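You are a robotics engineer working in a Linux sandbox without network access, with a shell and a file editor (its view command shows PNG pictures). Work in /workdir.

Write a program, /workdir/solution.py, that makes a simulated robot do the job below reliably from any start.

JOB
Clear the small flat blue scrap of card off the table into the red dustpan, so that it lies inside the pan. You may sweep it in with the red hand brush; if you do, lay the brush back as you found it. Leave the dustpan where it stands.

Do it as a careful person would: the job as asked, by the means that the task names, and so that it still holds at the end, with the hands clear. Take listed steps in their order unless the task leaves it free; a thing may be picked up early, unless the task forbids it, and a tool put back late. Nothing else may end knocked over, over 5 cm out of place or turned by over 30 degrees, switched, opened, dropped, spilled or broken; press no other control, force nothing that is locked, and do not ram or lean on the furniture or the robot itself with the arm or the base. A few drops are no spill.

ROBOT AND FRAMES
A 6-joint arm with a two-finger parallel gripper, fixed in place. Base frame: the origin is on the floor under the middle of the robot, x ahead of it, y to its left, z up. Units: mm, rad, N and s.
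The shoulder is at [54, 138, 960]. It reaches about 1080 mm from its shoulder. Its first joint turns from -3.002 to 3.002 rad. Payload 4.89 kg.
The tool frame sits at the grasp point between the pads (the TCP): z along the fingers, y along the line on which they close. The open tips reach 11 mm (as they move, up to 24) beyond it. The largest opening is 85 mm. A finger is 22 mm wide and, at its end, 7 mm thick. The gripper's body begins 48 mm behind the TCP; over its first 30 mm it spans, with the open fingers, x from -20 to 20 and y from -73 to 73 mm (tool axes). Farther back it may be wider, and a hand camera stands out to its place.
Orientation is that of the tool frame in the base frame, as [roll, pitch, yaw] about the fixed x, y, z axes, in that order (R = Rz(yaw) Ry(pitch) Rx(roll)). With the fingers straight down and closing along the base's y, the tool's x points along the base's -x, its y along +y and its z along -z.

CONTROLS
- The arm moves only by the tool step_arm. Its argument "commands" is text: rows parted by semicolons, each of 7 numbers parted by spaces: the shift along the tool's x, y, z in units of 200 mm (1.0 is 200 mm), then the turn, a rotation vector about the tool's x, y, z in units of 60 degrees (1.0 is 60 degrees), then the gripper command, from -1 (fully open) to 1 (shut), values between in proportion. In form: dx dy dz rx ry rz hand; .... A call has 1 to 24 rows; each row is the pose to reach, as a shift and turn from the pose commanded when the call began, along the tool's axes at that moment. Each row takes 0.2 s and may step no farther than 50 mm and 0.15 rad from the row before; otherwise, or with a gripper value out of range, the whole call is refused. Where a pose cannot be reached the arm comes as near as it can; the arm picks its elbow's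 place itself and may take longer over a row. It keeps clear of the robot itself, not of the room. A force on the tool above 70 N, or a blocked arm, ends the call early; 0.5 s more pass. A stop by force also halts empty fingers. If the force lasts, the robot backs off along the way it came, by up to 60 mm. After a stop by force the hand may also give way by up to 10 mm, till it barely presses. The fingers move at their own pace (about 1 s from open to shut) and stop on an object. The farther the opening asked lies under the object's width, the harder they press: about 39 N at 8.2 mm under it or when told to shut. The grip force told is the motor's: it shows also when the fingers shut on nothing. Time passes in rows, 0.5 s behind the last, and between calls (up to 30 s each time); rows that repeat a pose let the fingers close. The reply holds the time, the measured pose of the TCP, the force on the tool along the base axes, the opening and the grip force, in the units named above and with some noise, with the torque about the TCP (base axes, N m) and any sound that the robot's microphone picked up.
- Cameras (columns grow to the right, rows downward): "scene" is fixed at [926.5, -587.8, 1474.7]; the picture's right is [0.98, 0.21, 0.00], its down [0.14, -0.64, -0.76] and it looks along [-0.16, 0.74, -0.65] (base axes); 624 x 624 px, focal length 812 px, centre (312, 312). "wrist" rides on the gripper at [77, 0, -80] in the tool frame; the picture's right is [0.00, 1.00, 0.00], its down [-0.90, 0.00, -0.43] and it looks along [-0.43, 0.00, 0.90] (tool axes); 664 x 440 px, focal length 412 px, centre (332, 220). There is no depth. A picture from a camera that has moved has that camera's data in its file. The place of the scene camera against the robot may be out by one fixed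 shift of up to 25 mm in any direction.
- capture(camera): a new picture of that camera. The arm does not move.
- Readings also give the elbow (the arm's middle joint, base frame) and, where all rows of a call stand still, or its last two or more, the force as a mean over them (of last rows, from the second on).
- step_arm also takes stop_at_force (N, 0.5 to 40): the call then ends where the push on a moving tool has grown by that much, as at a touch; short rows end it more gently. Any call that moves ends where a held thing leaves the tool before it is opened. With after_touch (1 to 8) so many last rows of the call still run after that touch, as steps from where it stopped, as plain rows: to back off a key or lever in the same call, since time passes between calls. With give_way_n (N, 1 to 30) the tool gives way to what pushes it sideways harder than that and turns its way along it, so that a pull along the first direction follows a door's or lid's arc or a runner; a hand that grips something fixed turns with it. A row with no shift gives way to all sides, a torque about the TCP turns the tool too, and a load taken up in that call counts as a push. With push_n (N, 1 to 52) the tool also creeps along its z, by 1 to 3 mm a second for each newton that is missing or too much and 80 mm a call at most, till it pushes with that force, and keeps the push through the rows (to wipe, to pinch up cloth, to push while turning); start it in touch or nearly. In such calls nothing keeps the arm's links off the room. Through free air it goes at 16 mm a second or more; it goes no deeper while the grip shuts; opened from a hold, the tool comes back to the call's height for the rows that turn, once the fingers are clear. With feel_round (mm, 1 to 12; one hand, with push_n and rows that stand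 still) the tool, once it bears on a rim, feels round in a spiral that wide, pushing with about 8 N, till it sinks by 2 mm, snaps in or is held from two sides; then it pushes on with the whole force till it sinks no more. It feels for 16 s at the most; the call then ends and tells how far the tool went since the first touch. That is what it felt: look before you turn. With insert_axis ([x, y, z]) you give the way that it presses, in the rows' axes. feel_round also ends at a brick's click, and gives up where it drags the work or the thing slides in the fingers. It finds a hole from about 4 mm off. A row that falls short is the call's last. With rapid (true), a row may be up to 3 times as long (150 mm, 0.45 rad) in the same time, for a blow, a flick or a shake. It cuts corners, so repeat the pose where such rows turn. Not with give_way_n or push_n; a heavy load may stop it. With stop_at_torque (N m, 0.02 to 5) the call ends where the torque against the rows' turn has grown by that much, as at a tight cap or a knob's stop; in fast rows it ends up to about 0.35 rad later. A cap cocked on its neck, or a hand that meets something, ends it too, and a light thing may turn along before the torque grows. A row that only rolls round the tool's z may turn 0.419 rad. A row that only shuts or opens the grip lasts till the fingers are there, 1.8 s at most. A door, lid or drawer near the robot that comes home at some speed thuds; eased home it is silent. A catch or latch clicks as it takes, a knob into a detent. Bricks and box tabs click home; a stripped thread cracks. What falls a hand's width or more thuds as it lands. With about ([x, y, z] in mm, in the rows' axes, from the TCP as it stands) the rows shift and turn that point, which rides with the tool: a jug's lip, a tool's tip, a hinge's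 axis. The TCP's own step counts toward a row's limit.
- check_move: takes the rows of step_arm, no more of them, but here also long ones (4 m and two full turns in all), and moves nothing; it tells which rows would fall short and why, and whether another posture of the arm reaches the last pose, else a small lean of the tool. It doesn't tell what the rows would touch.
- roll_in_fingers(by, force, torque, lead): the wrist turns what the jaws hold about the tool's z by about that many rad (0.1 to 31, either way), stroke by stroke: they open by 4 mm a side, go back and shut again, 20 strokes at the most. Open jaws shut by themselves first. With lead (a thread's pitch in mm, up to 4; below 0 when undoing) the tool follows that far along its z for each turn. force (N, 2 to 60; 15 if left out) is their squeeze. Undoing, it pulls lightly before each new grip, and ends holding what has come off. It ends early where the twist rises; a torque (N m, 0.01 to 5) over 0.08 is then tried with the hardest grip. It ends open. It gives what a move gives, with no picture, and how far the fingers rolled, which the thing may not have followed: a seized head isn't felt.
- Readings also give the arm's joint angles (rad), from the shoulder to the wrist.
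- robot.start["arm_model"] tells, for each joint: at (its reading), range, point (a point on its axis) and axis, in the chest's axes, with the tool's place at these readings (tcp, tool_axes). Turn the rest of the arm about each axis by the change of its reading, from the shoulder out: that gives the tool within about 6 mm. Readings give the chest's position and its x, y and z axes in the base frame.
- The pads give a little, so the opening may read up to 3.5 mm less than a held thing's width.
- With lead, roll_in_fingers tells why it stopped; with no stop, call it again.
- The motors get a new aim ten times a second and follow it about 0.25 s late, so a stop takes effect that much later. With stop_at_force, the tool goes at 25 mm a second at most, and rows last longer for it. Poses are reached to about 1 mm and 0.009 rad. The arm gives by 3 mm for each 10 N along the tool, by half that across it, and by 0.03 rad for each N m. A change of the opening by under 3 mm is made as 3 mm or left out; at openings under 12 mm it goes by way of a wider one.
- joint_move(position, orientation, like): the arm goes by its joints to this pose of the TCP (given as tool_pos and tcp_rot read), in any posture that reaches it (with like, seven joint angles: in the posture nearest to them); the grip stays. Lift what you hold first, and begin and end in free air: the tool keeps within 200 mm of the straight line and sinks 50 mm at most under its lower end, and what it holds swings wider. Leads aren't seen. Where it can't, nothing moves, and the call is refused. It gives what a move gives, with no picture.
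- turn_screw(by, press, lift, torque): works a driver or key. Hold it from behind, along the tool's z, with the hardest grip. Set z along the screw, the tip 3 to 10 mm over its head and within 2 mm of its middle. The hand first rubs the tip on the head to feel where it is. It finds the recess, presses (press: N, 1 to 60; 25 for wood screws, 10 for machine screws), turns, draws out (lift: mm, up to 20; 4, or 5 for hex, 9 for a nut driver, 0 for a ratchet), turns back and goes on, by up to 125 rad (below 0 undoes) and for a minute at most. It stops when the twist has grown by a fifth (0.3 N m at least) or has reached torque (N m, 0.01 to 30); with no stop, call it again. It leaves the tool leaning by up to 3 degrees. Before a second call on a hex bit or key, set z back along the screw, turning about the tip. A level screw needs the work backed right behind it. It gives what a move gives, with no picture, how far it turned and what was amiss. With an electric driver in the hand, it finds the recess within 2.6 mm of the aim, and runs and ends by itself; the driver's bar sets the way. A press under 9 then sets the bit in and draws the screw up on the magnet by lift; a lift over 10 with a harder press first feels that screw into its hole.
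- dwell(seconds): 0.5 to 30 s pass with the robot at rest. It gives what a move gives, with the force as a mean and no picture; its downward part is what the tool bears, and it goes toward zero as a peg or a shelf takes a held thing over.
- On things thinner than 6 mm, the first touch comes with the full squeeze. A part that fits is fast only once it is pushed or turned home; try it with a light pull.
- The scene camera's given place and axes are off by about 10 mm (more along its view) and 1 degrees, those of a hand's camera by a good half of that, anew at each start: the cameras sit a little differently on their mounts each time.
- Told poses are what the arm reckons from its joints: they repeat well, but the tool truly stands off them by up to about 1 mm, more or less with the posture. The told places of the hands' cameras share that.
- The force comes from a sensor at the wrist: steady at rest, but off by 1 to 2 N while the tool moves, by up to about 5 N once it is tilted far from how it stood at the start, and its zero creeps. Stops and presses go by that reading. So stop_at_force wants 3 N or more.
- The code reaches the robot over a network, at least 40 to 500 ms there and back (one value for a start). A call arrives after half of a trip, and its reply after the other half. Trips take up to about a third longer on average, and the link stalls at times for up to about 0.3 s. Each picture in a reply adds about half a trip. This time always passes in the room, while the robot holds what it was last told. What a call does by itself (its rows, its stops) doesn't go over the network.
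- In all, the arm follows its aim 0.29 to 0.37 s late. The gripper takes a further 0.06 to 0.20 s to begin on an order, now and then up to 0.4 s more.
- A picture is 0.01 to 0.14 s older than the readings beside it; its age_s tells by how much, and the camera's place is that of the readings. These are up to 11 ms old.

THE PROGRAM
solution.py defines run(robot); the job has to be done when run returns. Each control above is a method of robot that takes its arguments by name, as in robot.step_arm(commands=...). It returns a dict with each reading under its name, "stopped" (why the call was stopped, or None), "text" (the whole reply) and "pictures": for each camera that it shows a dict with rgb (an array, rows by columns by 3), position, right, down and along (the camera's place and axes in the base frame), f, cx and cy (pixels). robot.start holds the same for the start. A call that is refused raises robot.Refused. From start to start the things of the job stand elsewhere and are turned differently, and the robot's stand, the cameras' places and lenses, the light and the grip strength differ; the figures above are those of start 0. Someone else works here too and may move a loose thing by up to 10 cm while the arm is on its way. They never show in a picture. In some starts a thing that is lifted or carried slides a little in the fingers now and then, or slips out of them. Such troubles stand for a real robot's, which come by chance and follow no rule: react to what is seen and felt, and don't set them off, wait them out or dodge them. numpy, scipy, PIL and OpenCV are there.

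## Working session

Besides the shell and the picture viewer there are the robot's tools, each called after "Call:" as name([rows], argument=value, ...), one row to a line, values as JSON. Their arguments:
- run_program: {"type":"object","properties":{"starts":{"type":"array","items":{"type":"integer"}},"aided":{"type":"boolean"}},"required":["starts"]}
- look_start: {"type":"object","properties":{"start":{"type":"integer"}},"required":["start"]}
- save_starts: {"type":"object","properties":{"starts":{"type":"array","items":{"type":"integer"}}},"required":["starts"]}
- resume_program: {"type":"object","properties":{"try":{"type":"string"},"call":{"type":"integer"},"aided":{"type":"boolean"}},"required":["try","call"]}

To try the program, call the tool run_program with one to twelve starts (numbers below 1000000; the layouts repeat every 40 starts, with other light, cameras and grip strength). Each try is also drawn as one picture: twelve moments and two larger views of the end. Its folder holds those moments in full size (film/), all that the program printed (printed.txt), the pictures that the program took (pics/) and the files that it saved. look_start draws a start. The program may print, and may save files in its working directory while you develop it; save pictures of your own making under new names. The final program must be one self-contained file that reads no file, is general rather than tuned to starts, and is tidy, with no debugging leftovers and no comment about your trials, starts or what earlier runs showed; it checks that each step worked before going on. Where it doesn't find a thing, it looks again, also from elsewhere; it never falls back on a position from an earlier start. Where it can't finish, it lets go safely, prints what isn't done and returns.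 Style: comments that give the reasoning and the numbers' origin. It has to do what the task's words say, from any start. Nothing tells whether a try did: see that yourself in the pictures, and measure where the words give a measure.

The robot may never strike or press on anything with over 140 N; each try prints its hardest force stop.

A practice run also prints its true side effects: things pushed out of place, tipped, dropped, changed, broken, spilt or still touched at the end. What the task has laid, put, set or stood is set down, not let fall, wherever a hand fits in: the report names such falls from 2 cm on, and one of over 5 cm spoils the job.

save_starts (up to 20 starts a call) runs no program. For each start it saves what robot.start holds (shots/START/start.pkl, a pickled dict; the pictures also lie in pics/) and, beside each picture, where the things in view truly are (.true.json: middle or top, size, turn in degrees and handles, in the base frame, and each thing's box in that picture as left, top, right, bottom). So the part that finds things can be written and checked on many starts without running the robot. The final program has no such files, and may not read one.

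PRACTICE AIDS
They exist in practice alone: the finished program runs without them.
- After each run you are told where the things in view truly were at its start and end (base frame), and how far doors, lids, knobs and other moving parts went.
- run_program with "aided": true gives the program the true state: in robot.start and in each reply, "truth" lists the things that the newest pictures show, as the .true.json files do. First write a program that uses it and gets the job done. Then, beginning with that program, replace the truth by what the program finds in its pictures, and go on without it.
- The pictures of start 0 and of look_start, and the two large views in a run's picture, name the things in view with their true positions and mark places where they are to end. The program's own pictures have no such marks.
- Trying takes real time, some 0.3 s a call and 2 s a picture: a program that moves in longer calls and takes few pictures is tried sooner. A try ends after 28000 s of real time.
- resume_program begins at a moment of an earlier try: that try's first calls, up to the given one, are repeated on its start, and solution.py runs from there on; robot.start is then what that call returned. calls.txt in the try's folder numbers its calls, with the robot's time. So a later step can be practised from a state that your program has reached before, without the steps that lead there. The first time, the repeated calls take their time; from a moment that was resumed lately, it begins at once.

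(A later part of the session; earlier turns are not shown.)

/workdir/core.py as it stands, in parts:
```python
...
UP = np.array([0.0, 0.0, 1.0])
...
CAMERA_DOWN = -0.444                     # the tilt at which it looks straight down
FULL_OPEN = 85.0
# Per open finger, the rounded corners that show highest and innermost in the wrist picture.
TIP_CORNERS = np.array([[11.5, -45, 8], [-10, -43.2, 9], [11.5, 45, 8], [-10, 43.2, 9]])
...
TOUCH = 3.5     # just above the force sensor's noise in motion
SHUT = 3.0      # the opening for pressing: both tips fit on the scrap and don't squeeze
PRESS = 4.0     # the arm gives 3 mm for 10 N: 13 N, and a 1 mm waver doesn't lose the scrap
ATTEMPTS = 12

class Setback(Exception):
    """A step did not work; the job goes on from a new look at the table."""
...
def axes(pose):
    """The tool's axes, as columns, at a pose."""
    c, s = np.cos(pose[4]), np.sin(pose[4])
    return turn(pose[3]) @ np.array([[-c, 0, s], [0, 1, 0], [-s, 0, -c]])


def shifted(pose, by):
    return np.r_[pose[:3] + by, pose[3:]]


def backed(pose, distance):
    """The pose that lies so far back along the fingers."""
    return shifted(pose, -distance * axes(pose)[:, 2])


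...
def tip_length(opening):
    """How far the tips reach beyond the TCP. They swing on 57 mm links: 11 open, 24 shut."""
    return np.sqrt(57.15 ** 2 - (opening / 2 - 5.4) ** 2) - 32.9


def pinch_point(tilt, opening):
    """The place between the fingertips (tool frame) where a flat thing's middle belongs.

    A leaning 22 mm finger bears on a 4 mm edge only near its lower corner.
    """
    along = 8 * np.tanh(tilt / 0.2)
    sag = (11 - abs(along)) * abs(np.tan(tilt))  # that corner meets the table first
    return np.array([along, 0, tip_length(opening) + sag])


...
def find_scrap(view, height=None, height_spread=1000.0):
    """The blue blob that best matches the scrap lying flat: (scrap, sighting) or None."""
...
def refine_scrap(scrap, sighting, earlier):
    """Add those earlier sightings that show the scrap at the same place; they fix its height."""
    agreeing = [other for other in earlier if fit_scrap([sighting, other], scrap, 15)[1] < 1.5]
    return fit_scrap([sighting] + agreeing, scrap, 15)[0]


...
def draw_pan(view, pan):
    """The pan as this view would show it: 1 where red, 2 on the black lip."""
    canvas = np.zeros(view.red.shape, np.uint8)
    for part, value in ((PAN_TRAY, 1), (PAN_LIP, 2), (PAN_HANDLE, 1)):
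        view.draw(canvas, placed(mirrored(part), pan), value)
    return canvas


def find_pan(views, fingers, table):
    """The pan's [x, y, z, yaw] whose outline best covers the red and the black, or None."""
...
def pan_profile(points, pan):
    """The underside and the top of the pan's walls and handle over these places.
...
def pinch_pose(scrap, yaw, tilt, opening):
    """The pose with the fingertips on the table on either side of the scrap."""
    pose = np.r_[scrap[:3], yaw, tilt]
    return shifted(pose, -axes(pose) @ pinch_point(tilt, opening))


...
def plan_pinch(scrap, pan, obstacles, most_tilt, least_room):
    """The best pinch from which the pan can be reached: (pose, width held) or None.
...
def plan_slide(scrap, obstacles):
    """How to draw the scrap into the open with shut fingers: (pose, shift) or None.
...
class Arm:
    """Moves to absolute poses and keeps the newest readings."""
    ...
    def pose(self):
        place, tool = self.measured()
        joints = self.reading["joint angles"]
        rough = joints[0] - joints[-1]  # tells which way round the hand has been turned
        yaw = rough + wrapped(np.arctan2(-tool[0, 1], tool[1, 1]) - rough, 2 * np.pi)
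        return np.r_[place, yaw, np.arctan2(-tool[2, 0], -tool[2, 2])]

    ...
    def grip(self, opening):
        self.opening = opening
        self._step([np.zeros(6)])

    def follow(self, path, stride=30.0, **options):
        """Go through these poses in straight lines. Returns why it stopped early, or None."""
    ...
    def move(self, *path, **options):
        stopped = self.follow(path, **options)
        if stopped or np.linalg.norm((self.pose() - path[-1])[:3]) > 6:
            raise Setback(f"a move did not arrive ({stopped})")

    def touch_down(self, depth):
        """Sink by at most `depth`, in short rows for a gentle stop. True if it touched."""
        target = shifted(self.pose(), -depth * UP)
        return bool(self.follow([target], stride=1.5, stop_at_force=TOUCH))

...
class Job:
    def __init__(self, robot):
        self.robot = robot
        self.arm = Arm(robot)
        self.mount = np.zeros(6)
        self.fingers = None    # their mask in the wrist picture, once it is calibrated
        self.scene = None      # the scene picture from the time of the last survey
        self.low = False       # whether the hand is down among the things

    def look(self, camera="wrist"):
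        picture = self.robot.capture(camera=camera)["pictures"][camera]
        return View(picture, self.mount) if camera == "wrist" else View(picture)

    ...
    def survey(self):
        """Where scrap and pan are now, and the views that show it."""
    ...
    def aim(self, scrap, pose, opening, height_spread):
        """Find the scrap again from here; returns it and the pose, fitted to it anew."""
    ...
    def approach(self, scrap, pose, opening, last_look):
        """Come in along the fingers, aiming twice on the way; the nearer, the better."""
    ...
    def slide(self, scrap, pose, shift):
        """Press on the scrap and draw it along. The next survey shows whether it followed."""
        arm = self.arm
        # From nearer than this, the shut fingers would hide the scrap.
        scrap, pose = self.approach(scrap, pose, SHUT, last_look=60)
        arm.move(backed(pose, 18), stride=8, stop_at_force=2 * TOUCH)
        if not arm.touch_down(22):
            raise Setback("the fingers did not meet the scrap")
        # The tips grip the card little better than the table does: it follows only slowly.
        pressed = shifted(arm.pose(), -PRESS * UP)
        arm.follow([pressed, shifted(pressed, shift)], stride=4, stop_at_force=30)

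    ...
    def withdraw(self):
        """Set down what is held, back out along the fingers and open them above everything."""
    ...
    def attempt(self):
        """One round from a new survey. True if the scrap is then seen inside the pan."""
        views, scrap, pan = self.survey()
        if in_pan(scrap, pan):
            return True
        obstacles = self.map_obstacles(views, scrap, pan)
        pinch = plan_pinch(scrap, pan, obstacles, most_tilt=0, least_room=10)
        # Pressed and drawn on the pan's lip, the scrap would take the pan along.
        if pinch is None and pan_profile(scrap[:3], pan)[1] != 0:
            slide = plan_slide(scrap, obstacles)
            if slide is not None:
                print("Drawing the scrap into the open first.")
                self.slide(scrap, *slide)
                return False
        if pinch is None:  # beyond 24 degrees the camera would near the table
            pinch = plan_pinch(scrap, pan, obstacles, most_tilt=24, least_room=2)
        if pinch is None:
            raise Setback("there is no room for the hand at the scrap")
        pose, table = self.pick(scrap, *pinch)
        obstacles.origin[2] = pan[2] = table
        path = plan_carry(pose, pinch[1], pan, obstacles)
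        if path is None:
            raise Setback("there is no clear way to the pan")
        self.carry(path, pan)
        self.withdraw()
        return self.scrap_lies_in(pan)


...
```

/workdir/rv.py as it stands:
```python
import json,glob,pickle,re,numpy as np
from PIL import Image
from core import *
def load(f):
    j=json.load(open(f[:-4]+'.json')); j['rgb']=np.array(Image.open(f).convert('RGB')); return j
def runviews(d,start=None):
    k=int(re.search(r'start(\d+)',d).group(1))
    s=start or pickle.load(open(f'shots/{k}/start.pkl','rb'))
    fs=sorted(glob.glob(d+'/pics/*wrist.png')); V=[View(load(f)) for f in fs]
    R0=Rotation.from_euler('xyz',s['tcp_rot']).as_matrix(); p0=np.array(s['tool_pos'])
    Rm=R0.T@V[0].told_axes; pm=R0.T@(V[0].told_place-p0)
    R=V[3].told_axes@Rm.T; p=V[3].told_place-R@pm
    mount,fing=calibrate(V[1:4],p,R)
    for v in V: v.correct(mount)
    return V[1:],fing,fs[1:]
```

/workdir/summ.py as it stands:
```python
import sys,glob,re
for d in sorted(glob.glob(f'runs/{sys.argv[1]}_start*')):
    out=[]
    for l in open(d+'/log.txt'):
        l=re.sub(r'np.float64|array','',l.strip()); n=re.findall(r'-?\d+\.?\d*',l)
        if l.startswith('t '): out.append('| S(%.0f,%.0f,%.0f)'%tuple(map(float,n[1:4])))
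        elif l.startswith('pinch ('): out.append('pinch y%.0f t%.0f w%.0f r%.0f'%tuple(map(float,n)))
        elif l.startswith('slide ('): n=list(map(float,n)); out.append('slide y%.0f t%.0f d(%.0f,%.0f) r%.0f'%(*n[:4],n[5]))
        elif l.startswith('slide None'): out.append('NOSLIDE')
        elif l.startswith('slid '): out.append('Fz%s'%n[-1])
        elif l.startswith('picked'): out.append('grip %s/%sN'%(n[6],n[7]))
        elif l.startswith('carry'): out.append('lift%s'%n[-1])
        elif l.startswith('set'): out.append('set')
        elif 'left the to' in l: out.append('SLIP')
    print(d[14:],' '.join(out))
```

Call:
run_program(starts=[8,14,0,19,23,28,41,47,66,69])

```text
start 8: the program ran to its end; ended at 159 s after 87 calls; force stops 0; side effects: none; picture: runs/011_start8/film.png
truly, at the start (base frame, mm): mosquito mat middle [856.0, 381.0, 862.0], turned -124.0 degrees; dustpan top [890.0, -166.0, 865.0], turned -93.0 degrees
truly, at the end (base frame, mm): mosquito mat middle [828.0, -173.0, 866.0], turned -178.0 degrees; dustpan top [890.0, -166.0, 865.0], turned -93.0 degrees; dustpan middle [892.0, -128.0, 892.0], turned -93.0 degrees; bread basket middle [1135.0, -120.0, 897.0], turned -90.0 degrees; slice of bread middle [1132.0, -177.0, 873.0]; slice of bread middle [1133.0, -64.0, 873.0]; egg middle [1120.0, 94.0, 885.0], turned 1.0 degrees; egg middle [1120.0, 140.0, 885.0], turned 1.0 degrees; egg tray middle [1120.0, 140.0, 871.0], turned -90.0 degrees; egg middle [1120.0, 186.0, 885.0], turned -1.0 degrees
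Drawing the scrap into the open first.
Drawing the scrap into the open first.
Done: the scrap lies inside the dustpan.

start 14: the program ran to its end; ended at 81 s after 58 calls; force stops 0; side effects: none; picture: runs/011_start14/film.png
truly, at the start (base frame, mm): mosquito mat middle [760.0, 206.0, 862.0], turned -133.0 degrees; dustpan top [831.0, -167.0, 865.0], turned -87.0 degrees
truly, at the end (base frame, mm): mosquito mat middle [826.0, -170.0, 866.0], turned -67.0 degrees; dustpan top [831.0, -167.0, 865.0], turned -87.0 degrees; dustpan middle [828.0, -129.0, 892.0], turned -87.0 degrees; bread basket middle [1085.0, -170.0, 897.0], turned -90.0 degrees; slice of bread middle [1083.0, -114.0, 873.0]; slice of bread middle [1082.0, -227.0, 873.0]; egg tray middle [1070.0, 90.0, 871.0], turned -90.0 degrees
truly, parts that move: nutcracker lever turns from -100 (shut) to 6 (open) degrees: -100 at the start, -100 to -100 on the way, -100 at the end
Setback: the scrap has been moved.
Done: the scrap lies inside the dustpan.

start 0: the program ran to its end; ended at 102 s after 61 calls; force stops 0; side effects: none; picture: runs/011_start0/film.png
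truly, at the start (base frame, mm): mosquito mat middle [987.0, 194.0, 862.0], turned 30.0 degrees; dustpan top [900.0, -120.0, 865.0], turned 90.0 degrees
truly, at the end (base frame, mm): mosquito mat middle [898.0, -112.0, 866.0], turned 30.0 degrees; dustpan top [900.0, -120.0, 865.0], turned 90.0 degrees; dustpan middle [900.0, -158.0, 892.0], turned 90.0 degrees; slice of bread middle [1133.0, -114.0, 873.0]; bread basket middle [1135.0, -170.0, 897.0], turned -90.0 degrees; egg middle [1120.0, 44.0, 885.0], turned 1.0 degrees; slice of bread middle [1132.0, -227.0, 873.0]; egg middle [1120.0, 90.0, 885.0], turned 1.0 degrees; egg tray middle [1120.0, 90.0, 871.0], turned -90.0 degrees; egg middle [1120.0, 136.0, 885.0], turned -1.0 degrees; blue mug middle [1103.0, 236.0, 906.0], turned -130.0 degrees
Drawing the scrap into the open first.
Done: the scrap lies inside the dustpan.

start 19: the program ran to its end; ended at 486 s after 273 calls; force stops 0; side effects: none; picture: runs/011_start19/film.png
truly, at the start (base frame, mm): mosquito mat middle [966.0, 103.0, 862.0], turned 87.0 degrees; dustpan top [900.0, -70.0, 865.0], turned 90.0 degrees
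truly, at the end (base frame, mm): mosquito mat middle [905.0, 7.0, 868.0], turned 88.0 degrees; dustpan top [900.0, -70.0, 865.0], turned 90.0 degrees; dustpan middle [900.0, -108.0, 892.0], turned 90.0 degrees; egg middle [1120.0, 94.0, 885.0], turned 1.0 degrees; egg middle [1120.0, 140.0, 885.0], turned 1.0 degrees; egg tray middle [1120.0, 140.0, 871.0], turned -90.0 degrees; egg middle [1120.0, 186.0, 885.0], turned -1.0 degrees; slice of bread middle [1133.0, -64.0, 873.0]; bread basket middle [1135.0, -120.0, 897.0], turned -90.0 degrees; blue mug middle [1103.0, 286.0, 906.0], turned -130.0 degrees; hand brush middle [920.0, 461.0, 899.0], turned -90.0 degrees
truly, parts that move: nutcracker lever turns from -100 (shut) to 6 (open) degrees: -100 at the start, -100 to -100 on the way, -100 at the end
Drawing the scrap into the open first.
Drawing the scrap into the open first.
Drawing the scrap into the open first.
Drawing the scrap into the open first.
Drawing the scrap into the open first.
Drawing the scrap into the open first.
Drawing the scrap into the open first.
Drawing the scrap into the open first.
Drawing the scrap into the open first.
Drawing the scrap into the open first.
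Setback: a move did not arrive (stopped in row 17: the held thing left the tool; the commanded pose is now the measured one).
Setback: the dustpan is no longer where it was seen.
Not done: the scrap could not be put into the dustpan.

start 23: the program ran to its end; ended at 94 s after 61 calls; force stops 0; side effects: none; picture: runs/011_start23/film.png
truly, at the start (base frame, mm): mosquito mat middle [974.0, 220.0, 862.0], turned 6.0 degrees; dustpan top [900.0, -70.0, 865.0], turned 90.0 degrees
truly, at the end (base frame, mm): mosquito mat middle [896.0, -63.0, 866.0], turned 5.0 degrees; dustpan top [900.0, -70.0, 865.0], turned 90.0 degrees; dustpan middle [900.0, -108.0, 892.0], turned 90.0 degrees; slice of bread middle [1133.0, -64.0, 873.0]; bread basket middle [1135.0, -120.0, 897.0], turned -90.0 degrees; egg middle [1120.0, 94.0, 885.0], turned 1.0 degrees; slice of bread middle [1132.0, -177.0, 873.0]; egg middle [1120.0, 140.0, 885.0], turned 1.0 degrees; egg tray middle [1120.0, 140.0, 871.0], turned -90.0 degrees; egg middle [1120.0, 186.0, 885.0], turned -1.0 degrees; blue mug middle [1103.0, 286.0, 906.0], turned -130.0 degrees
Drawing the scrap into the open first.
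Done: the scrap lies inside the dustpan.

start 28: the program ran to its end; ended at 130 s after 85 calls; force stops 0; side effects: none; picture: runs/011_start28/film.png
truly, at the start (base frame, mm): mosquito mat middle [978.0, 174.0, 862.0], turned 39.0 degrees; dustpan top [900.0, -120.0, 865.0], turned 90.0 degrees
truly, at the end (base frame, mm): mosquito mat middle [901.0, -111.0, 866.0], turned 39.0 degrees; dustpan top [900.0, -120.0, 865.0], turned 90.0 degrees; dustpan middle [900.0, -158.0, 892.0], turned 90.0 degrees; slice of bread middle [1133.0, -114.0, 873.0]; bread basket middle [1135.0, -170.0, 897.0], turned -90.0 degrees; egg middle [1120.0, 44.0, 885.0], turned 1.0 degrees; slice of bread middle [1132.0, -227.0, 873.0]; egg middle [1120.0, 90.0, 885.0], turned 1.0 degrees; egg tray middle [1120.0, 90.0, 871.0], turned -90.0 degrees; egg middle [1120.0, 136.0, 885.0], turned -1.0 degrees; nutcracker lever middle [1120.0, -406.0, 1070.0], turned to -100.0 degrees (shut -100.0, open 6.0); blue mug middle [1103.0, 236.0, 906.0], turned -130.0 degrees
truly, parts that move: nutcracker lever turns from -100 (shut) to 6 (open) degrees: -100 at the start, -100 to -100 on the way, -100 at the end
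Drawing the scrap into the open first.
Drawing the scrap into the open first.
Done: the scrap lies inside the dustpan.

start 41: the program ran to its end; ended at 117 s after 64 calls; force stops 0; side effects: none; picture: runs/011_start41/film.png
truly, at the start (base frame, mm): mosquito mat middle [849.0, 297.0, 862.0], turned -165.0 degrees; dustpan top [900.0, -120.0, 865.0], turned 90.0 degrees
truly, at the end (base frame, mm): mosquito mat middle [888.0, -63.0, 866.0], turned -164.0 degrees; dustpan top [900.0, -120.0, 865.0], turned 90.0 degrees; dustpan middle [900.0, -158.0, 892.0], turned 90.0 degrees; egg middle [1120.0, 44.0, 885.0], turned 1.0 degrees; egg middle [1120.0, 90.0, 885.0], turned 1.0 degrees; slice of bread middle [1133.0, -114.0, 873.0]; egg tray middle [1120.0, 90.0, 871.0], turned -90.0 degrees; bread basket middle [1135.0, -170.0, 897.0], turned -90.0 degrees; slice of bread middle [1132.0, -227.0, 873.0]; blue mug middle [1103.0, 236.0, 906.0], turned -130.0 degrees; hand brush middle [920.0, 411.0, 899.0], turned -90.0 degrees
Drawing the scrap into the open first.
Setback: a move did not arrive (stopped in row 21: the held thing left the tool; the commanded pose is now the measured one).
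Done: the scrap lies inside the dustpan.

start 47: the program ran to its end; ended at 115 s after 81 calls; force stops 0; side effects: none; picture: runs/011_start47/film.png
truly, at the start (base frame, mm): mosquito mat middle [848.0, 317.0, 862.0], turned 13.0 degrees; dustpan top [900.0, -120.0, 865.0], turned 90.0 degrees
truly, at the end (base frame, mm): mosquito mat middle [901.0, -109.0, 866.0], turned 7.0 degrees; dustpan top [900.0, -120.0, 865.0], turned 90.0 degrees; dustpan middle [900.0, -158.0, 892.0], turned 90.0 degrees; slice of bread middle [1133.0, -114.0, 873.0]; bread basket middle [1135.0, -170.0, 897.0], turned -90.0 degrees; egg middle [1120.0, 44.0, 885.0], turned 1.0 degrees; egg middle [1120.0, 90.0, 885.0], turned 1.0 degrees; slice of bread middle [1132.0, -227.0, 873.0]; egg tray middle [1120.0, 90.0, 871.0], turned -90.0 degrees; egg middle [1120.0, 136.0, 885.0], turned -1.0 degrees; blue mug middle [1103.0, 236.0, 906.0], turned -130.0 degrees
Drawing the scrap into the open first.
Setback: the scrap is not in front of the fingers.
Done: the scrap lies inside the dustpan.

start 66: the program ran to its end; ended at 215 s after 133 calls; force stops 0; side effects: none; picture: runs/011_start66/film.png
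truly, at the start (base frame, mm): mosquito mat middle [936.0, 289.0, 862.0], turned -171.0 degrees; dustpan top [924.0, -51.0, 865.0], turned -91.0 degrees
truly, at the end (base frame, mm): mosquito mat middle [891.0, -57.0, 866.0], turned -169.0 degrees; dustpan top [924.0, -51.0, 865.0], turned -91.0 degrees; dustpan middle [925.0, -13.0, 892.0], turned -91.0 degrees; bread basket middle [1185.0, -70.0, 897.0], turned -90.0 degrees; slice of bread middle [1183.0, -14.0, 873.0]; egg middle [1170.0, 144.0, 885.0], turned 1.0 degrees; slice of bread middle [1182.0, -127.0, 873.0]; egg middle [1170.0, 190.0, 885.0], turned 1.0 degrees; nutcracker lever middle [1170.0, -306.0, 1070.0], turned to -100.0 degrees (shut -100.0, open 6.0); egg tray middle [1170.0, 190.0, 871.0], turned -90.0 degrees
truly, parts that move: nutcracker lever turns from -100 (shut) to 6 (open) degrees: -100 at the start, -100 to -100 on the way, -100 at the end
Drawing the scrap into the open first.
Drawing the scrap into the open first.
Drawing the scrap into the open first.
Drawing the scrap into the open first.
Done: the scrap lies inside the dustpan.

start 69: the program ran to its end; ended at 174 s after 111 calls; force stops 0; side effects: none; picture: runs/011_start69/film.png
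truly, at the start (base frame, mm): mosquito mat middle [923.0, 268.0, 862.0], turned 172.0 degrees; dustpan top [900.0, -20.0, 865.0], turned 90.0 degrees
truly, at the end (base frame, mm): mosquito mat middle [900.0, -11.0, 866.0], turned 175.0 degrees; dustpan top [900.0, -20.0, 865.0], turned 90.0 degrees; dustpan middle [900.0, -58.0, 892.0], turned 90.0 degrees; bread basket middle [1135.0, -70.0, 897.0], turned -90.0 degrees; slice of bread middle [1133.0, -14.0, 873.0]; slice of bread middle [1132.0, -127.0, 873.0]; nutcracker lever middle [1120.0, -306.0, 1070.0], turned to -100.0 degrees (shut -100.0, open 6.0); egg middle [1120.0, 144.0, 885.0], turned 1.0 degrees; egg middle [1120.0, 190.0, 885.0], turned 1.0 degrees; egg tray middle [1120.0, 190.0, 871.0], turned -90.0 degrees; egg middle [1120.0, 236.0, 885.0], turned -1.0 degrees
truly, parts that move: nutcracker lever turns from -100 (shut) to 6 (open) degrees: -100 at the start, -100 to -100 on the way, -100 at the end
Drawing the scrap into the open first.
Drawing the scrap into the open first.
Setback: a move did not arrive (stopped in row 5: the held thing left the tool; the commanded pose is now the measured one).
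Done: the scrap lies inside the dustpan.
```

```bash
cd /workdir && python summ.py 011; grep -E "grip|held" runs/011_start8/log.txt | tr -s ' \n' ' ' | sed 's/np.float64//g'; echo; grep -A12 picked runs/011_start19/log.txt | cut -c1-120; grep -A8 picked runs/011_start41/log.txt | cut -c1-120; grep -m1 -A6 picked runs/011_start69/log.txt | cut -c1-120
```

```text
0 | S(986,196,856) slide y30 t24 d(-97,-26) r33 Fz12.4 | S(890,171,855) pinch y30 t0 w22 r39 grip 21.9/17.6N lift17 set
14 | S(760,208,868) pinch y49 t0 w22 r56 | S(803,139,866) pinch y57 t0 w22 r40 grip 22.0/20.7N lift77 set
19 | S(968,103,853) slide y0 t12 d(-71,71) r49 Fz1.3 | S(966,106,853) slide y0 t12 d(-71,71) r52 Fz-0.3 | S(965,110,853) slide y0 t12 d(-71,71) r51 Fz0.4 | S(963,113,853) slide y0 t12 d(-87,50) r52 Fz2.6 | S(962,114,852) slide y0 t12 d(-87,50) r54 Fz2.3 | S(959,115,853) slide y0 t12 d(-71,71) r57 Fz4.5 | S(928,148,854) slide y0 t12 d(-35,20) r73 Fz0.7 | S(926,151,854) slide y0 t12 d(-35,20) r70 Fz0.5 | S(924,150,854) slide y0 t12 d(-35,20) r77 Fz0.4 | S(921,153,854) slide y0 t12 d(-35,20) r89 Fz0.1 | S(917,158,854) pinch y87 t0 w22 r63 grip 22.1/18.3N lift17 SLIP
23 | S(972,224,863) slide y0 t12 d(-97,-26) r25 Fz10.8 | S(875,197,869) pinch y6 t0 w22 r53 grip 22.1/16.7N lift17 set
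28 | S(980,174,854) slide y0 t12 d(-97,-26) r33 Fz1.0 | S(979,176,855) slide y0 t12 d(-97,-26) r32 Fz13.1 | S(881,154,854) pinch y38 t0 w22 r65 grip 22.1/17.5N lift17 set
41 | S(846,298,856) slide y0 t24 d(-26,-97) r27 Fz13.7 | S(820,202,860) pinch y17 t0 w22 r47 grip 22.1/18.5N lift17 SLIP | S(890,-61,855)
47 | S(848,320,855) slide y0 t24 d(-26,-97) r33 Fz12.8 | S(820,224,858) pinch y12 t0 w22 r36 | S(879,193,858) pinch y7 t0 w22 r19 grip 22.1/20.4N lift17 set
66 | S(936,286,862) slide y0 t12 d(-68,-18) r24 Fz4.9 | S(971,333,866) slide y-105 t-36 d(-97,-26) r16 Fz2.9 | S(968,335,865) slide y-135 t-36 d(-97,-26) r14 Fz10.2 | S(875,307,864) slide y0 t12 d(-10,-39) r56 Fz6.2 | S(866,270,865) pinch y11 t0 w22 r51 grip 22.0/17.2N lift65 set
69 | S(923,268,858) slide y0 t12 d(-70,0) r42 Fz7.7 | S(896,312,858) slide y30 t12 d(-68,-18) r26 Fz7.1 | S(831,294,857) pinch y-3 t0 w22 r43 grip 22.0/17.6N lift17 SLIP | S(838,259,859) pinch y-3 t0 w22 r63 grip 22.0/17.3N lift17 set
8 | S(857,379,864) slide y165 t-24 d(-36,-135) r24 Fz12.1 | S(846,448,860) slide y0 t24 d(-35,-61) r31 Fz5.6 | S(811,391,859) pinch y58 t0 w22 r23 grip 22.1/20.4N lift65 set
 grip (3.0,) 2.6 0.1 grip (85.0,) 85.1 0.1 grip (3.0,) 3.6 0.1 grip (85.0,) 85.1 0.0 grip ((36.0),) 36.3 0.1 grip ((20.0),) 22.1 2.7 grip ((17.0),) 22.1 20.4 held 129.2 22.1 20.3 None held 137.2 22.1 19.7 None held 145.1 22.1 20.4 None held 148.6 22.1 20.3 stopped in row 12: the force on the tool chan held 149.7 22.1 20.5 None grip ((31.0),) 31.4 0.1 held 153.7 31.4 0.1 None grip (85.0,) 85.1 0.1 
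 picked t 463.1 [916.7 153.7 884.6  87.5   0.1] 22.1 18.3 [-0.7, -0.3, 0.1]
 carry to [899.2 -61.3 901.6  87.5   0.1] lift max 17
  held 465.2 22.1 19.0 None
  held 469.7 20.4 0.1 stopped in row 17: the held thing left the to
  held 472.4 20.4 0.0 None
  grip (85.0,) 85.1 0.0
 picked t 88.2 [820.8 202.5 884.9  15.7  -0.1] 22.1 18.5 [-0.1, -0.5, 0.3]
 carry to [ 899.4 -112.1  901.9   15.7   -0.1] lift max 17
  held 90.5 22.1 18.5 None
  held 94.5 22.1 18.5 None
  held 100.2 19.1 0.1 stopped in row 21: the held thing left the to
  held 103.2 19.1 0.0 None
  grip (85.0,) 85.3 0.0
t 116.1 scrap [ 889.9  -61.1  854.8 -164.5] pan [ 901.2 -120.   854.8   90.3] mount [-5.8  5.2  0.1]
 picked t 110.1 [830.4 293.  884.   -4.7   0.2] 22.0 17.6 [0.5, 0.2, 0.2]
 carry to [900.  -10.2 901.   -4.7   0.2] lift max 17
  held 112.2 22.0 17.7 None
  held 114.3 19.3 0.0 stopped in row 5: the held thing left the too
  held 116.9 19.3 0.1 None
  grip (85.0,) 84.8 0.0
t 128.6 scrap [837.7 259.  859.3 177.4] pan [899.2 -21.  859.3  90. ] mount [-4.7 -0.   7.8]
```

```bash
cd /workdir && sed -n 10,24p runs/011_start19/calls.txt | tr '\n' ';'; head -7 runs/011_start19/log.txt | cut -c1-140; cat > probe5.py <<'E'


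# PROBE: one slide in small steps
def run(robot):
    arm=Arm(robot); arm.opening=SHUT
    np.set_printoptions(precision=1,suppress=True)
    def rep(t):
        robot.capture(camera='wrist'); r=robot.dwell(seconds=0.5); arm.reading=r
        print(t,arm.pose()[:3],r['force'],r['torque'],r['grip_width'])
    rep('touch'); p=shifted(arm.pose(),-PRESS*UP); arm.follow([p],stride=4); rep('press')
    for k in (1,2,3,5,8):
        print(arm.follow([shifted(p,k*np.array([-2.8,2.8,0]))],stride=4,stop_at_force=30)); rep(k)
E
cat core.py probe5.py > solution.py
```

```text
10 15.1 s joint_move;11 15.4 s capture;12 20.2 s joint_move;13 22.5 s step_arm;14 24.2 s step_arm;15 24.5 s capture;16 24.9 s capture;17 26.4 s step_arm;18 26.6 s capture;19 29.4 s step_arm;20 32.6 s step_arm;21 38.4 s step_arm;22 40.1 s step_arm;23 43.0 s step_arm;24 45.4 s step_arm;t 12.1 scrap [967.9 103.2 853.   87.7] pan [900.4 -71.3 853.   89.9] mount [-4.6  2.7  2.6]
 pinch None
 slide (array([ 0., 12.]), array([-70.7,  70.7,   0. ]), 'room 49')
  grip (3.0,) 3.6 0.0
  aim [964.2 102.  858.6  86.5] off [ 15.   -0.9 -81.8  -1.1   0. ]
  aim [964.3 102.2 858.7  86. ] off [ 11.9  -0.3 -58.4  -0.6   0. ]
 slid [891.1 172.4 885.8  -1.7  12.2] [1.0, -0.3, 1.3]
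```

Call:
resume_program(try="runs/011_start19", call=20)

```text
start 19: the program ran to its end; ended at 56 s after 20 calls; force stops 0; side effects: none; picture: runs/012_start19/film.png
truly, at the start (base frame, mm): mosquito mat middle [966.0, 103.0, 862.0], turned 87.0 degrees; dustpan top [900.0, -70.0, 865.0], turned 90.0 degrees
truly, at the end (base frame, mm): mosquito mat middle [966.0, 105.0, 862.0], turned 86.0 degrees; dustpan top [900.0, -70.0, 865.0], turned 90.0 degrees; egg tray middle [1120.0, 140.0, 871.0], turned -90.0 degrees; egg middle [1120.0, 186.0, 885.0], turned -1.0 degrees; dustpan middle [900.0, -108.0, 892.0], turned 90.0 degrees; blue mug middle [1103.0, 286.0, 906.0], turned -130.0 degrees
touch [961.5 101.4 889.7] [-0.4, 0.5, 0.8] [-0.09, 0.0, -0.02] 2.8
press [961.5 101.2 889.2] [-0.9, 0.6, 6.3] [-0.07, -0.05, -0.03] 0.0
None
1 [958.5 103.2 889.1] [0.5, -3.4, 10.6] [-0.08, -0.01, 0.0] 0.0
None
2 [956.2 107.  888.2] [-1.4, -4.5, 15.6] [-0.08, 0.12, 0.01] 0.0
None
3 [954.3 108.5 887.7] [4.1, -5.5, 17.8] [-0.16, -0.04, -0.02] 0.0
stopped in row 3: the held thing left the tool; the commanded pose is now the measured one
5 [947.6 116.1 886.8] [0.2, -0.5, 2.1] [0.03, 0.07, -0.01] 1.7
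None
8 [939.6 122.7 885.9] [1.4, -1.0, 3.2] [-0.03, 0.02, -0.02] 1.7
```

```bash
cd /workdir && ls runs/012_start19/pics/*wrist.png | tail -8 && python - <<'E'
import glob,cv2,numpy as np
fs=sorted(glob.glob('runs/012_start19/pics/*wrist.png'))[-7:]
ims=[cv2.imread(f)[170:420,200:470] for f in ['runs/011_start19/pics/'+sorted(f.split('/')[-1] for f in glob.glob('runs/011_start19/pics/*wrist.png'))[6]]+fs]
cv2.imwrite('/tmp/a.png',cv2.resize(np.vstack([np.hstack(ims[:4]),np.hstack(ims[4:])]),None,fx=1.2,fy=1.2))
E
```

```text
runs/012_start19/pics/027_wrist.png
runs/012_start19/pics/030_wrist.png
runs/012_start19/pics/034_wrist.png
runs/012_start19/pics/038_wrist.png
runs/012_start19/pics/041_wrist.png
runs/012_start19/pics/045_wrist.png
runs/012_start19/pics/048_wrist.png
```

View /tmp/a.png

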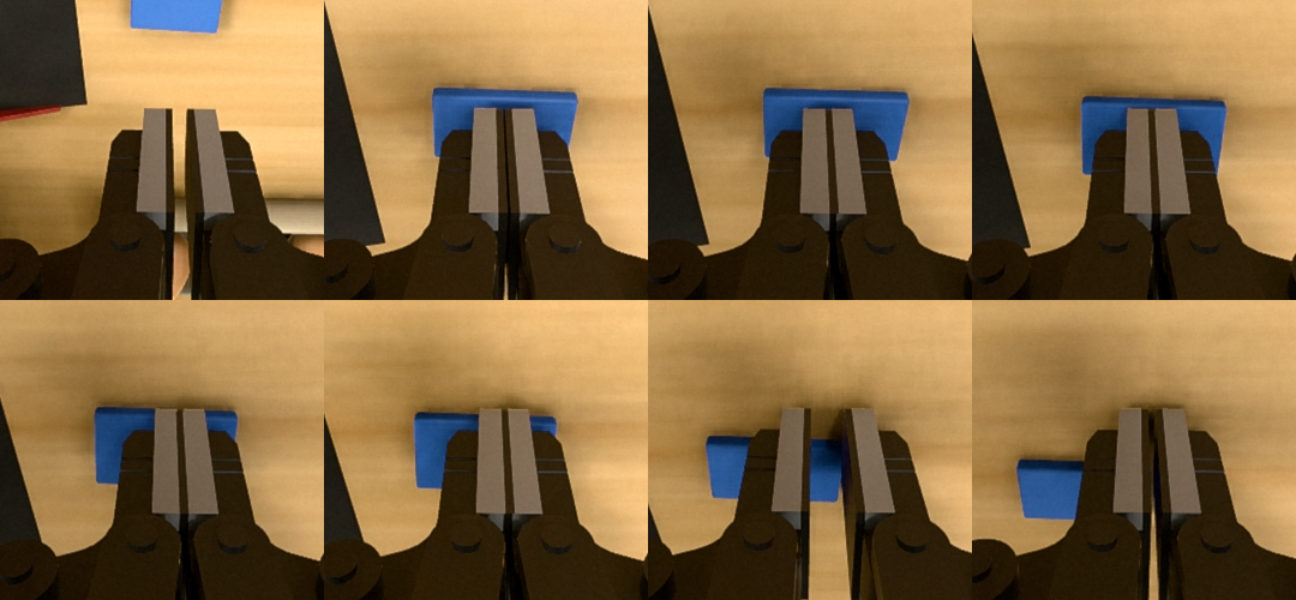

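```bash
cd /workdir && cat > probe4.py <<'E'


# PROBE: how far the scrap follows a press
def run(robot):
    job=Job(robot); arm=job.arm
    views,scrap,pan=job.survey(); home=np.array([900,190,0.])
    for tilt,d,stride,depth,op in [(12,1,4,4,3),(24,1,4,4,3),(12,1,4,1.5,3),(12,1,4,4,0),(12,1,4,4,12),(12,1,1.5,4,3),(24,0,4,4,3),(12,0,4,4,0),(12,0,4,4,12),(12,0,4,7,0),(24,0,4,2,0),(24,1,4,4,12)]:
        for _ in range(2):
            try:
                pose=pinch_pose(scrap,0,np.radians(tilt),op)
                shift=np.zeros(3); shift[d]=30*np.sign(home[d]-scrap[d])
                if not job.low: scrap,pose=job.approach(scrap,pose,op,60)
                else:
                    arm.grip(op); arm.move(backed(pose,60)); scrap,pose=job.aim(scrap,pose,op,4)
                arm.move(backed(pose,18),stride=8); arm.touch_down(22)
                p=shifted(arm.pose(),-depth*UP)
                st=arm.follow([p,shifted(p,shift)],stride=stride,stop_at_force=35); f2=arm.reading['force']
                up=backed(shifted(arm.pose(),8*UP),80)
                if arm.follow([shifted(arm.pose(),8*UP),up]): arm.move(up)
                m=find_scrap(job.look(),scrap[2],2)
                if m is None: raise Setback('lost')
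                print(tilt,'xy'[d],stride,depth,op,'|',shift[d],np.round((m[0]-scrap)[:2]),f2,st and st[:30])
                scrap=m[0]; break
            except Setback as e:
                print(tilt,d,stride,str(e)[:40]); job.withdraw(); views,scrap,pan=job.survey()
    job.withdraw()
E
cat core.py probe4.py > solution.py
```

```text
(no output)
```

Call:
run_program(starts=[19,28])

```text
start 19: the program ran to its end; ended at 190 s after 114 calls; force stops 0; side effects: none; picture: runs/013_start19/film.png
truly, at the start (base frame, mm): mosquito mat middle [966.0, 103.0, 862.0], turned 87.0 degrees; dustpan top [900.0, -70.0, 865.0], turned 90.0 degrees
truly, at the end (base frame, mm): mosquito mat middle [911.0, 186.0, 862.0], turned 88.0 degrees; dustpan top [900.0, -70.0, 865.0], turned 90.0 degrees; hand brush middle [920.0, 461.0, 899.0], turned -90.0 degrees; dustpan middle [900.0, -108.0, 892.0], turned 90.0 degrees; blue mug middle [1103.0, 286.0, 906.0], turned -130.0 degrees; egg middle [1120.0, 186.0, 885.0], turned -1.0 degrees; egg middle [1120.0, 140.0, 885.0], turned 1.0 degrees; egg middle [1120.0, 94.0, 885.0], turned 1.0 degrees; egg tray middle [1120.0, 140.0, 871.0], turned -90.0 degrees
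truly, parts that move: nutcracker lever turns from -100 (shut) to 6 (open) degrees: -100 at the start, -100 to -100 on the way, -100 at the end; egg boiler switch turns from -7 (shut) to 7 (open) degrees: -7 at the start, -7 to -7 on the way, -7 at the end
12 y 4 4 3 | 30.0 [-0. 30.] [0.2, -2.4, 6.7] None
24 y 4 4 3 | 30.0 [ 4. 23.] [-0.4, -2.8, 5.1] None
12 y 4 1.5 3 | 30.0 [-0. 27.] [0.4, -0.9, 2.9] None
12 y 4 4 0 | 30.0 [-0. 30.] [0.1, -2.5, 7.4] None
12 y 4 4 12 | -30.0 [ -0. -28.] [0.1, 3.3, 6.6] None
12 y 1.5 4 3 | 30.0 [-1. 28.] [-0.5, -3.4, 7.0] None
24 x 4 4 3 | -30.0 [-1. -1.] [0.2, 0.3, 0.6] None
12 x 4 4 0 | -30.0 [-30.   0.] [3.4, 0.5, 7.2] None
12 x 4 4 12 | -30.0 [-18.  -1.] [1.1, -0.4, 4.1] None
12 x 4 7 0 | -30.0 [-6.  1.] [2.5, -0.6, 4.9] None
24 x 4 2 0 | -30.0 [-1.  0.] [0.2, 0.7, 0.2] None
24 y 4 4 12 | -30.0 [  1. -23.] [-0.4, 3.4, 8.0] None

start 28: the program ran to its end; ended at 174 s after 116 calls; force stops 0; side effects: none; picture: runs/013_start28/film.png
truly, at the start (base frame, mm): mosquito mat middle [978.0, 174.0, 862.0], turned 39.0 degrees; dustpan top [900.0, -120.0, 865.0], turned 90.0 degrees
truly, at the end (base frame, mm): mosquito mat middle [889.0, 202.0, 862.0], turned 39.0 degrees; dustpan top [900.0, -120.0, 865.0], turned 90.0 degrees; hand brush middle [920.0, 410.0, 899.0], turned -90.0 degrees; blue mug middle [1103.0, 236.0, 906.0], turned -130.0 degrees
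truly, parts that move: nutcracker lever turns from -100 (shut) to 6 (open) degrees: -100 at the start, -100 to -100 on the way, -100 at the end; toaster cancel button slides from 0 (shut) to 2 (open) mm: -0 at the start, -0 to -0 on the way, -0 at the end
12 y 4 4 3 | 30.0 [-0. 29.] [0.3, -2.1, 6.3] None
24 y 4 4 3 | -30.0 [ -0. -30.] [-0.1, 3.3, 5.6] None
12 y 4 1.5 3 | 30.0 [ 0. 26.] [-0.2, -1.7, 3.5] None
12 y 4 4 0 | -30.0 [ -1. -30.] [-0.2, 3.1, 5.9] None
12 y 4 4 12 | 30.0 [ 0. 29.] [-0.1, -2.3, 5.4] None
12 y 1.5 4 3 | -30.0 [ -0. -28.] [-0.5, 3.4, 6.4] None
24 x 4 4 3 | -30.0 [-29.   2.] [2.8, 0.8, 6.6] None
12 x 4 4 0 | -30.0 [-30.   0.] [2.8, -0.6, 6.7] None
12 x 4 4 12 | -30.0 [-29.  -0.] [2.8, 0.4, 6.4] None
12 x 4 7 0 | 30.0 [29. -1.] [-5.0, 0.7, 11.6] None
24 x 4 2 0 | -30.0 [-30.  -0.] [2.0, 0.6, 4.2] None
24 y 4 4 12 | 30.0 [-0. 30.] [0.0, -2.5, 7.4] None
```

```bash
cd /workdir && cat > probe4.py <<'E'


# PROBE: how far the scrap follows a press
def run(robot):
    job=Job(robot); arm=job.arm
    views,scrap,pan=job.survey(); home=np.array([915,190,0.])
    for tilt,beyond,op in [(12,0,3),(24,0,3),(12,0,0),(24,0,0),(12,4,3),(24,4,3),(12,4,0),(24,4,0),(12,0,3),(24,0,3),(12,-5,3),(24,-3,3),(12,4,3),(24,4,3)]:
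        for _ in range(2):
            try:
                pose=pinch_pose(scrap,0,np.radians(tilt),op)
                shift=np.array([-25,20*np.sign(home[1]-scrap[1]),0.])
                if not job.low: scrap,pose=job.approach(scrap,pose,op,60)
                else:
                    arm.grip(op); arm.move(backed(pose,60)); scrap,pose=job.aim(scrap,pose,op,4)
                pose[:3]=scrap[:3]+[beyond,0,0]-axes(pose)@[11,0,tip_length(op)]
                arm.move(backed(pose,18),stride=8); arm.move(shifted(pose,12*UP)); arm.touch_down(22)
                p=shifted(arm.pose(),-PRESS*UP)
                st=arm.follow([p,shifted(p,shift)],stride=4,stop_at_force=35); f2=arm.reading['force']
                if scrap[0]<930 and not st:
                    job.look(); mid=find_scrap
                up=backed(shifted(arm.pose(),8*UP),80)
                if arm.follow([shifted(arm.pose(),8*UP),up]): arm.move(up)
                m=find_scrap(job.look(),scrap[2],2)
                if m is None: raise Setback('lost')
                print(tilt,beyond,op,'|',shift[:2],np.round((m[0]-scrap)[:2]),f2,st and st[:30])
                scrap=m[0]
                if scrap[0]<860:
                    pose=pinch_pose(scrap,0,0.4,op); arm.move(backed(pose,18)); arm.touch_down(22); p=shifted(arm.pose(),-PRESS*UP)
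                    arm.follow([p,shifted(p,[90,0,0])],stride=4); job.withdraw(); views,scrap,pan=job.survey(); print('  back at',scrap[:2].round())
                break
            except Setback as e:
                print(tilt,str(e)[:40]); job.withdraw(); views,scrap,pan=job.survey()
    job.withdraw()
E
cat core.py probe4.py > solution.py
```

```text
(no output)
```

Call:
run_program(starts=[19,59])

```text
start 19: the program ran to its end; ended at 355 s after 226 calls; force stops 0; side effects: none; picture: runs/014_start19/film.png
truly, at the start (base frame, mm): mosquito mat middle [966.0, 103.0, 862.0], turned 87.0 degrees; dustpan top [900.0, -70.0, 865.0], turned 90.0 degrees
truly, at the end (base frame, mm): mosquito mat middle [891.0, 172.0, 862.0], turned 83.0 degrees; dustpan top [900.0, -70.0, 865.0], turned 90.0 degrees; hand brush middle [920.0, 461.0, 899.0], turned -90.0 degrees; dustpan middle [900.0, -108.0, 892.0], turned 90.0 degrees; egg middle [1120.0, 186.0, 885.0], turned -1.0 degrees; blue mug middle [1103.0, 286.0, 906.0], turned -130.0 degrees; egg middle [1120.0, 140.0, 885.0], turned 1.0 degrees; egg middle [1120.0, 94.0, 885.0], turned 1.0 degrees
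truly, parts that move: nutcracker lever turns from -100 (shut) to 6 (open) degrees: -100 at the start, -100 to -100 on the way, -100 at the end; egg boiler switch turns from -7 (shut) to 7 (open) degrees: -7 at the start, -7 to -7 on the way, -7 at the end
12 lost
12 a move did not arrive (None)
24 0 3 | [-25.  20.] [-26.  22.] [2.2, -1.7, 7.0] None
12 0 0 | [-25.  20.] [-24.  20.] [1.7, -1.5, 5.5] None
24 0 0 | [-25.  20.] [-25.  19.] [2.4, -2.1, 7.2] None
12 4 3 | [-25.  20.] [-25.  21.] [1.0, -1.9, 5.7] None
24 4 3 | [-25.  20.] [-26.  19.] [2.3, -1.6, 7.6] None
12 4 0 | [-25. -20.] [-25. -20.] [2.2, 1.3, 7.4] None
24 4 0 | [-25.  20.] [-26.  19.] [2.5, -2.8, 7.1] None
12 0 3 | [-25. -20.] [-25. -19.] [2.3, 2.5, 7.1] None
  back at [926. 191.]
24 0 3 | [-25. -20.] [-25. -20.] [2.6, 2.0, 7.7] None
12 -5 3 | [-25.  20.] [-25.  22.] [2.2, -1.9, 6.0] None
24 -3 3 | [-25. -20.] [-25. -19.] [1.5, 1.7, 7.4] None
  back at [942. 173.]
12 4 3 | [-25.  20.] [-24.  19.] [2.1, -2.2, 6.2] None
24 4 3 | [-25. -20.] [-25. -20.] [2.0, 0.8, 6.4] None

start 59: the program ran to its end; ended at 307 s after 221 calls; force stops 0; side effects: none; picture: runs/014_start59/film.png
truly, at the start (base frame, mm): mosquito mat middle [966.0, 103.0, 862.0], turned 87.0 degrees; dustpan top [900.0, -70.0, 865.0], turned 90.0 degrees
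truly, at the end (base frame, mm): mosquito mat middle [905.0, 199.0, 862.0], turned 87.0 degrees; dustpan top [900.0, -70.0, 865.0], turned 90.0 degrees; hand brush middle [920.0, 461.0, 899.0], turned -90.0 degrees; dustpan middle [900.0, -108.0, 892.0], turned 90.0 degrees; blue mug middle [1103.0, 286.0, 906.0], turned -130.0 degrees; egg middle [1120.0, 186.0, 885.0], turned -1.0 degrees; egg middle [1120.0, 140.0, 885.0], turned 1.0 degrees; egg middle [1120.0, 94.0, 885.0], turned 1.0 degrees; egg tray middle [1120.0, 140.0, 871.0], turned -90.0 degrees
truly, parts that move: nutcracker lever turns from -100 (shut) to 6 (open) degrees: -100 at the start, -100 to -100 on the way, -100 at the end; egg boiler switch turns from -7 (shut) to 7 (open) degrees: -7 at the start, -7 to -7 on the way, -7 at the end
12 0 3 | [-25.  20.] [-0. -1.] [0.2, 0.2, 1.3] stopped in row 3: the held thi
24 0 3 | [-25.  20.] [-25.  18.] [2.4, -3.0, 6.1] None
12 0 0 | [-25.  20.] [-25.  19.] [2.2, -2.6, 6.6] None
24 0 0 | [-25.  20.] [-25.  20.] [1.4, -3.7, 7.0] None
12 4 3 | [-25.  20.] [-26.  19.] [1.9, -2.7, 6.7] None
24 4 3 | [-25.  20.] [-24.  20.] [2.4, -3.2, 6.6] None
  back at [930. 200.]
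12 4 0 | [-25. -20.] [-25. -20.] [1.2, 1.9, 5.5] None
24 4 0 | [-25.  20.] [-25.  20.] [1.4, -3.4, 5.9] None
12 0 3 | [-25. -20.] [-25. -21.] [2.3, 1.7, 7.3] None
  back at [941. 180.]
24 0 3 | [-25.  20.] [-24.  19.] [2.2, -2.5, 6.4] None
12 -5 3 | [-25. -20.] [-25. -20.] [2.5, 1.0, 5.8] None
24 -3 3 | [-25.  20.] [-24.  19.] [2.7, -2.1, 6.7] None
12 4 3 | [-25. -20.] [-25. -19.] [2.2, 1.7, 6.8] None
  back at [929. 180.]
24 4 3 | [-25.  20.] [-25.  19.] [2.7, -2.9, 6.9] None
```

```bash
cd /workdir && python - <<'E'
s=open('core.py').read()
def rep(a,b):
    global s
    assert s.count(a)==1,(s.count(a),a)
    s=s.replace(a,b)
def between(a,b,new):
    global s
    i=s.index(a); j=s.index(b,i); s=s[:i]+new+s[j:]
rep("SHUT = 3.0      # the opening for pressing: both tips fit on the scrap and don't squeeze\n","")
rep("FULL_OPEN = 85.0\n","SHUT, FULL_OPEN = 0.0, 85.0\n")
rep("PRESS = 4.0     # the arm gives 3 mm for 10 N: 13 N, and a 1 mm waver doesn't lose the scrap\n",
    "PRESS = 4.0     # past the first touch: arm and fingers yield, leaving 6 to 13 N on the scrap\n")
rep('''    A leaning 22 mm finger bears on a 4 mm edge only near its lower corner.
    """
    along = 8 * np.tanh(tilt / 0.2)
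''','''    A leaning 22 mm finger presses with its lower corner, and pinches a 4 mm edge near it.
    """
    along = (11 if opening == SHUT else 8) * np.tanh(tilt / 0.2)
''')
rep("        arm.move(backed(pose, 18), stride=8, stop_at_force=2 * TOUCH)\n        if not arm.touch_down(22):",
    "        arm.move(backed(pose, 25), shifted(pose, 14 * UP), stride=8, stop_at_force=2 * TOUCH)\n        if not arm.touch_down(20):")
rep("        self.low = False       # whether the hand is down among the things\n",
    "        self.low = False       # whether the hand is down among the things\n        self.slides = 0\n")
rep("        # The tips grip the card little better","        self.slides += 1\n        # The tips grip the card little better")
between("        # Pressed and drawn on the pan's lip","        if pinch is None:\n            raise Setback(\"there is no room",'''        if pinch is None:
            # Beyond 24 degrees the camera would near the table.
            pinch = plan_pinch(scrap, pan, obstacles, most_tilt=24, least_room=4)
            # That leaning pinch is for when sliding doesn't help, or would drag the pan along.
            on_pan = pan_profile(scrap[:3], pan)[1] == 0
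            slide = None if on_pan or (pinch and self.slides > 3) else plan_slide(scrap, obstacles)
            if slide is not None:
                print("Drawing the scrap into the open first.")
                self.slide(scrap, *slide)
                return False
''')
open('core.py','w').write(s)
E
cat > t.py <<'E'
from rv import *
np.set_printoptions(precision=2,suppress=True,linewidth=200)
V,fing,fs=runviews('runs/011_start19')
V=V[-4:];fs=fs[-4:]
found=[m for m in map(find_scrap,V[:3]) if m]; sg=[s for _,s in found]
rough=refine_scrap(found[-1][0],sg[-1],sg[:-1]); m=find_scrap(V[3],rough[2],15); scrap=refine_scrap(*m,sg); print(rough,scrap)
for z in (855,860,865,870,scrap[2]): print(z,find_pan(V[:4],fing,z))
pan=np.array([900,-70,860,np.radians(90)]); ims=[]
for v,f in zip(V[:4],fs):
    c=draw_pan(v,pan); im=cv2.imread(f); im[(c==1)&~v.red&~fing]=(255,255,0); im[(c==2)&~v.dark&~fing]=(0,255,0)
    print([(int((m&(c==k)&~fing).sum()),int(((c==k)&~fing).sum())) for k,m in((1,v.red),(2,v.dark))]); ims.append(im)
ims=ims[2:]+[cv2.imread(f) for f in fs[2:]]
cv2.imwrite('/tmp/a.png',cv2.resize(np.vstack([np.hstack(ims[:2]),np.hstack(ims[2:])]),None,fx=.7,fy=.7))
E
python t.py
```

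```text
[901.66   9.5  868.85   1.49] [903.3    5.21 882.58   1.57]
855 [899.92 -70.33 855.     1.57]
860 [898.58 -70.86 860.     1.57]
865 [897.67 -70.5  865.     1.57]
870 [896.81 -71.77 870.     1.56]
882.582697636292 None
[(41732, 43252), (9096, 9900)]
[(44833, 47018), (8683, 9026)]
[(34965, 36487), (9327, 9663)]
[(71477, 74653), (13554, 15026)]
```

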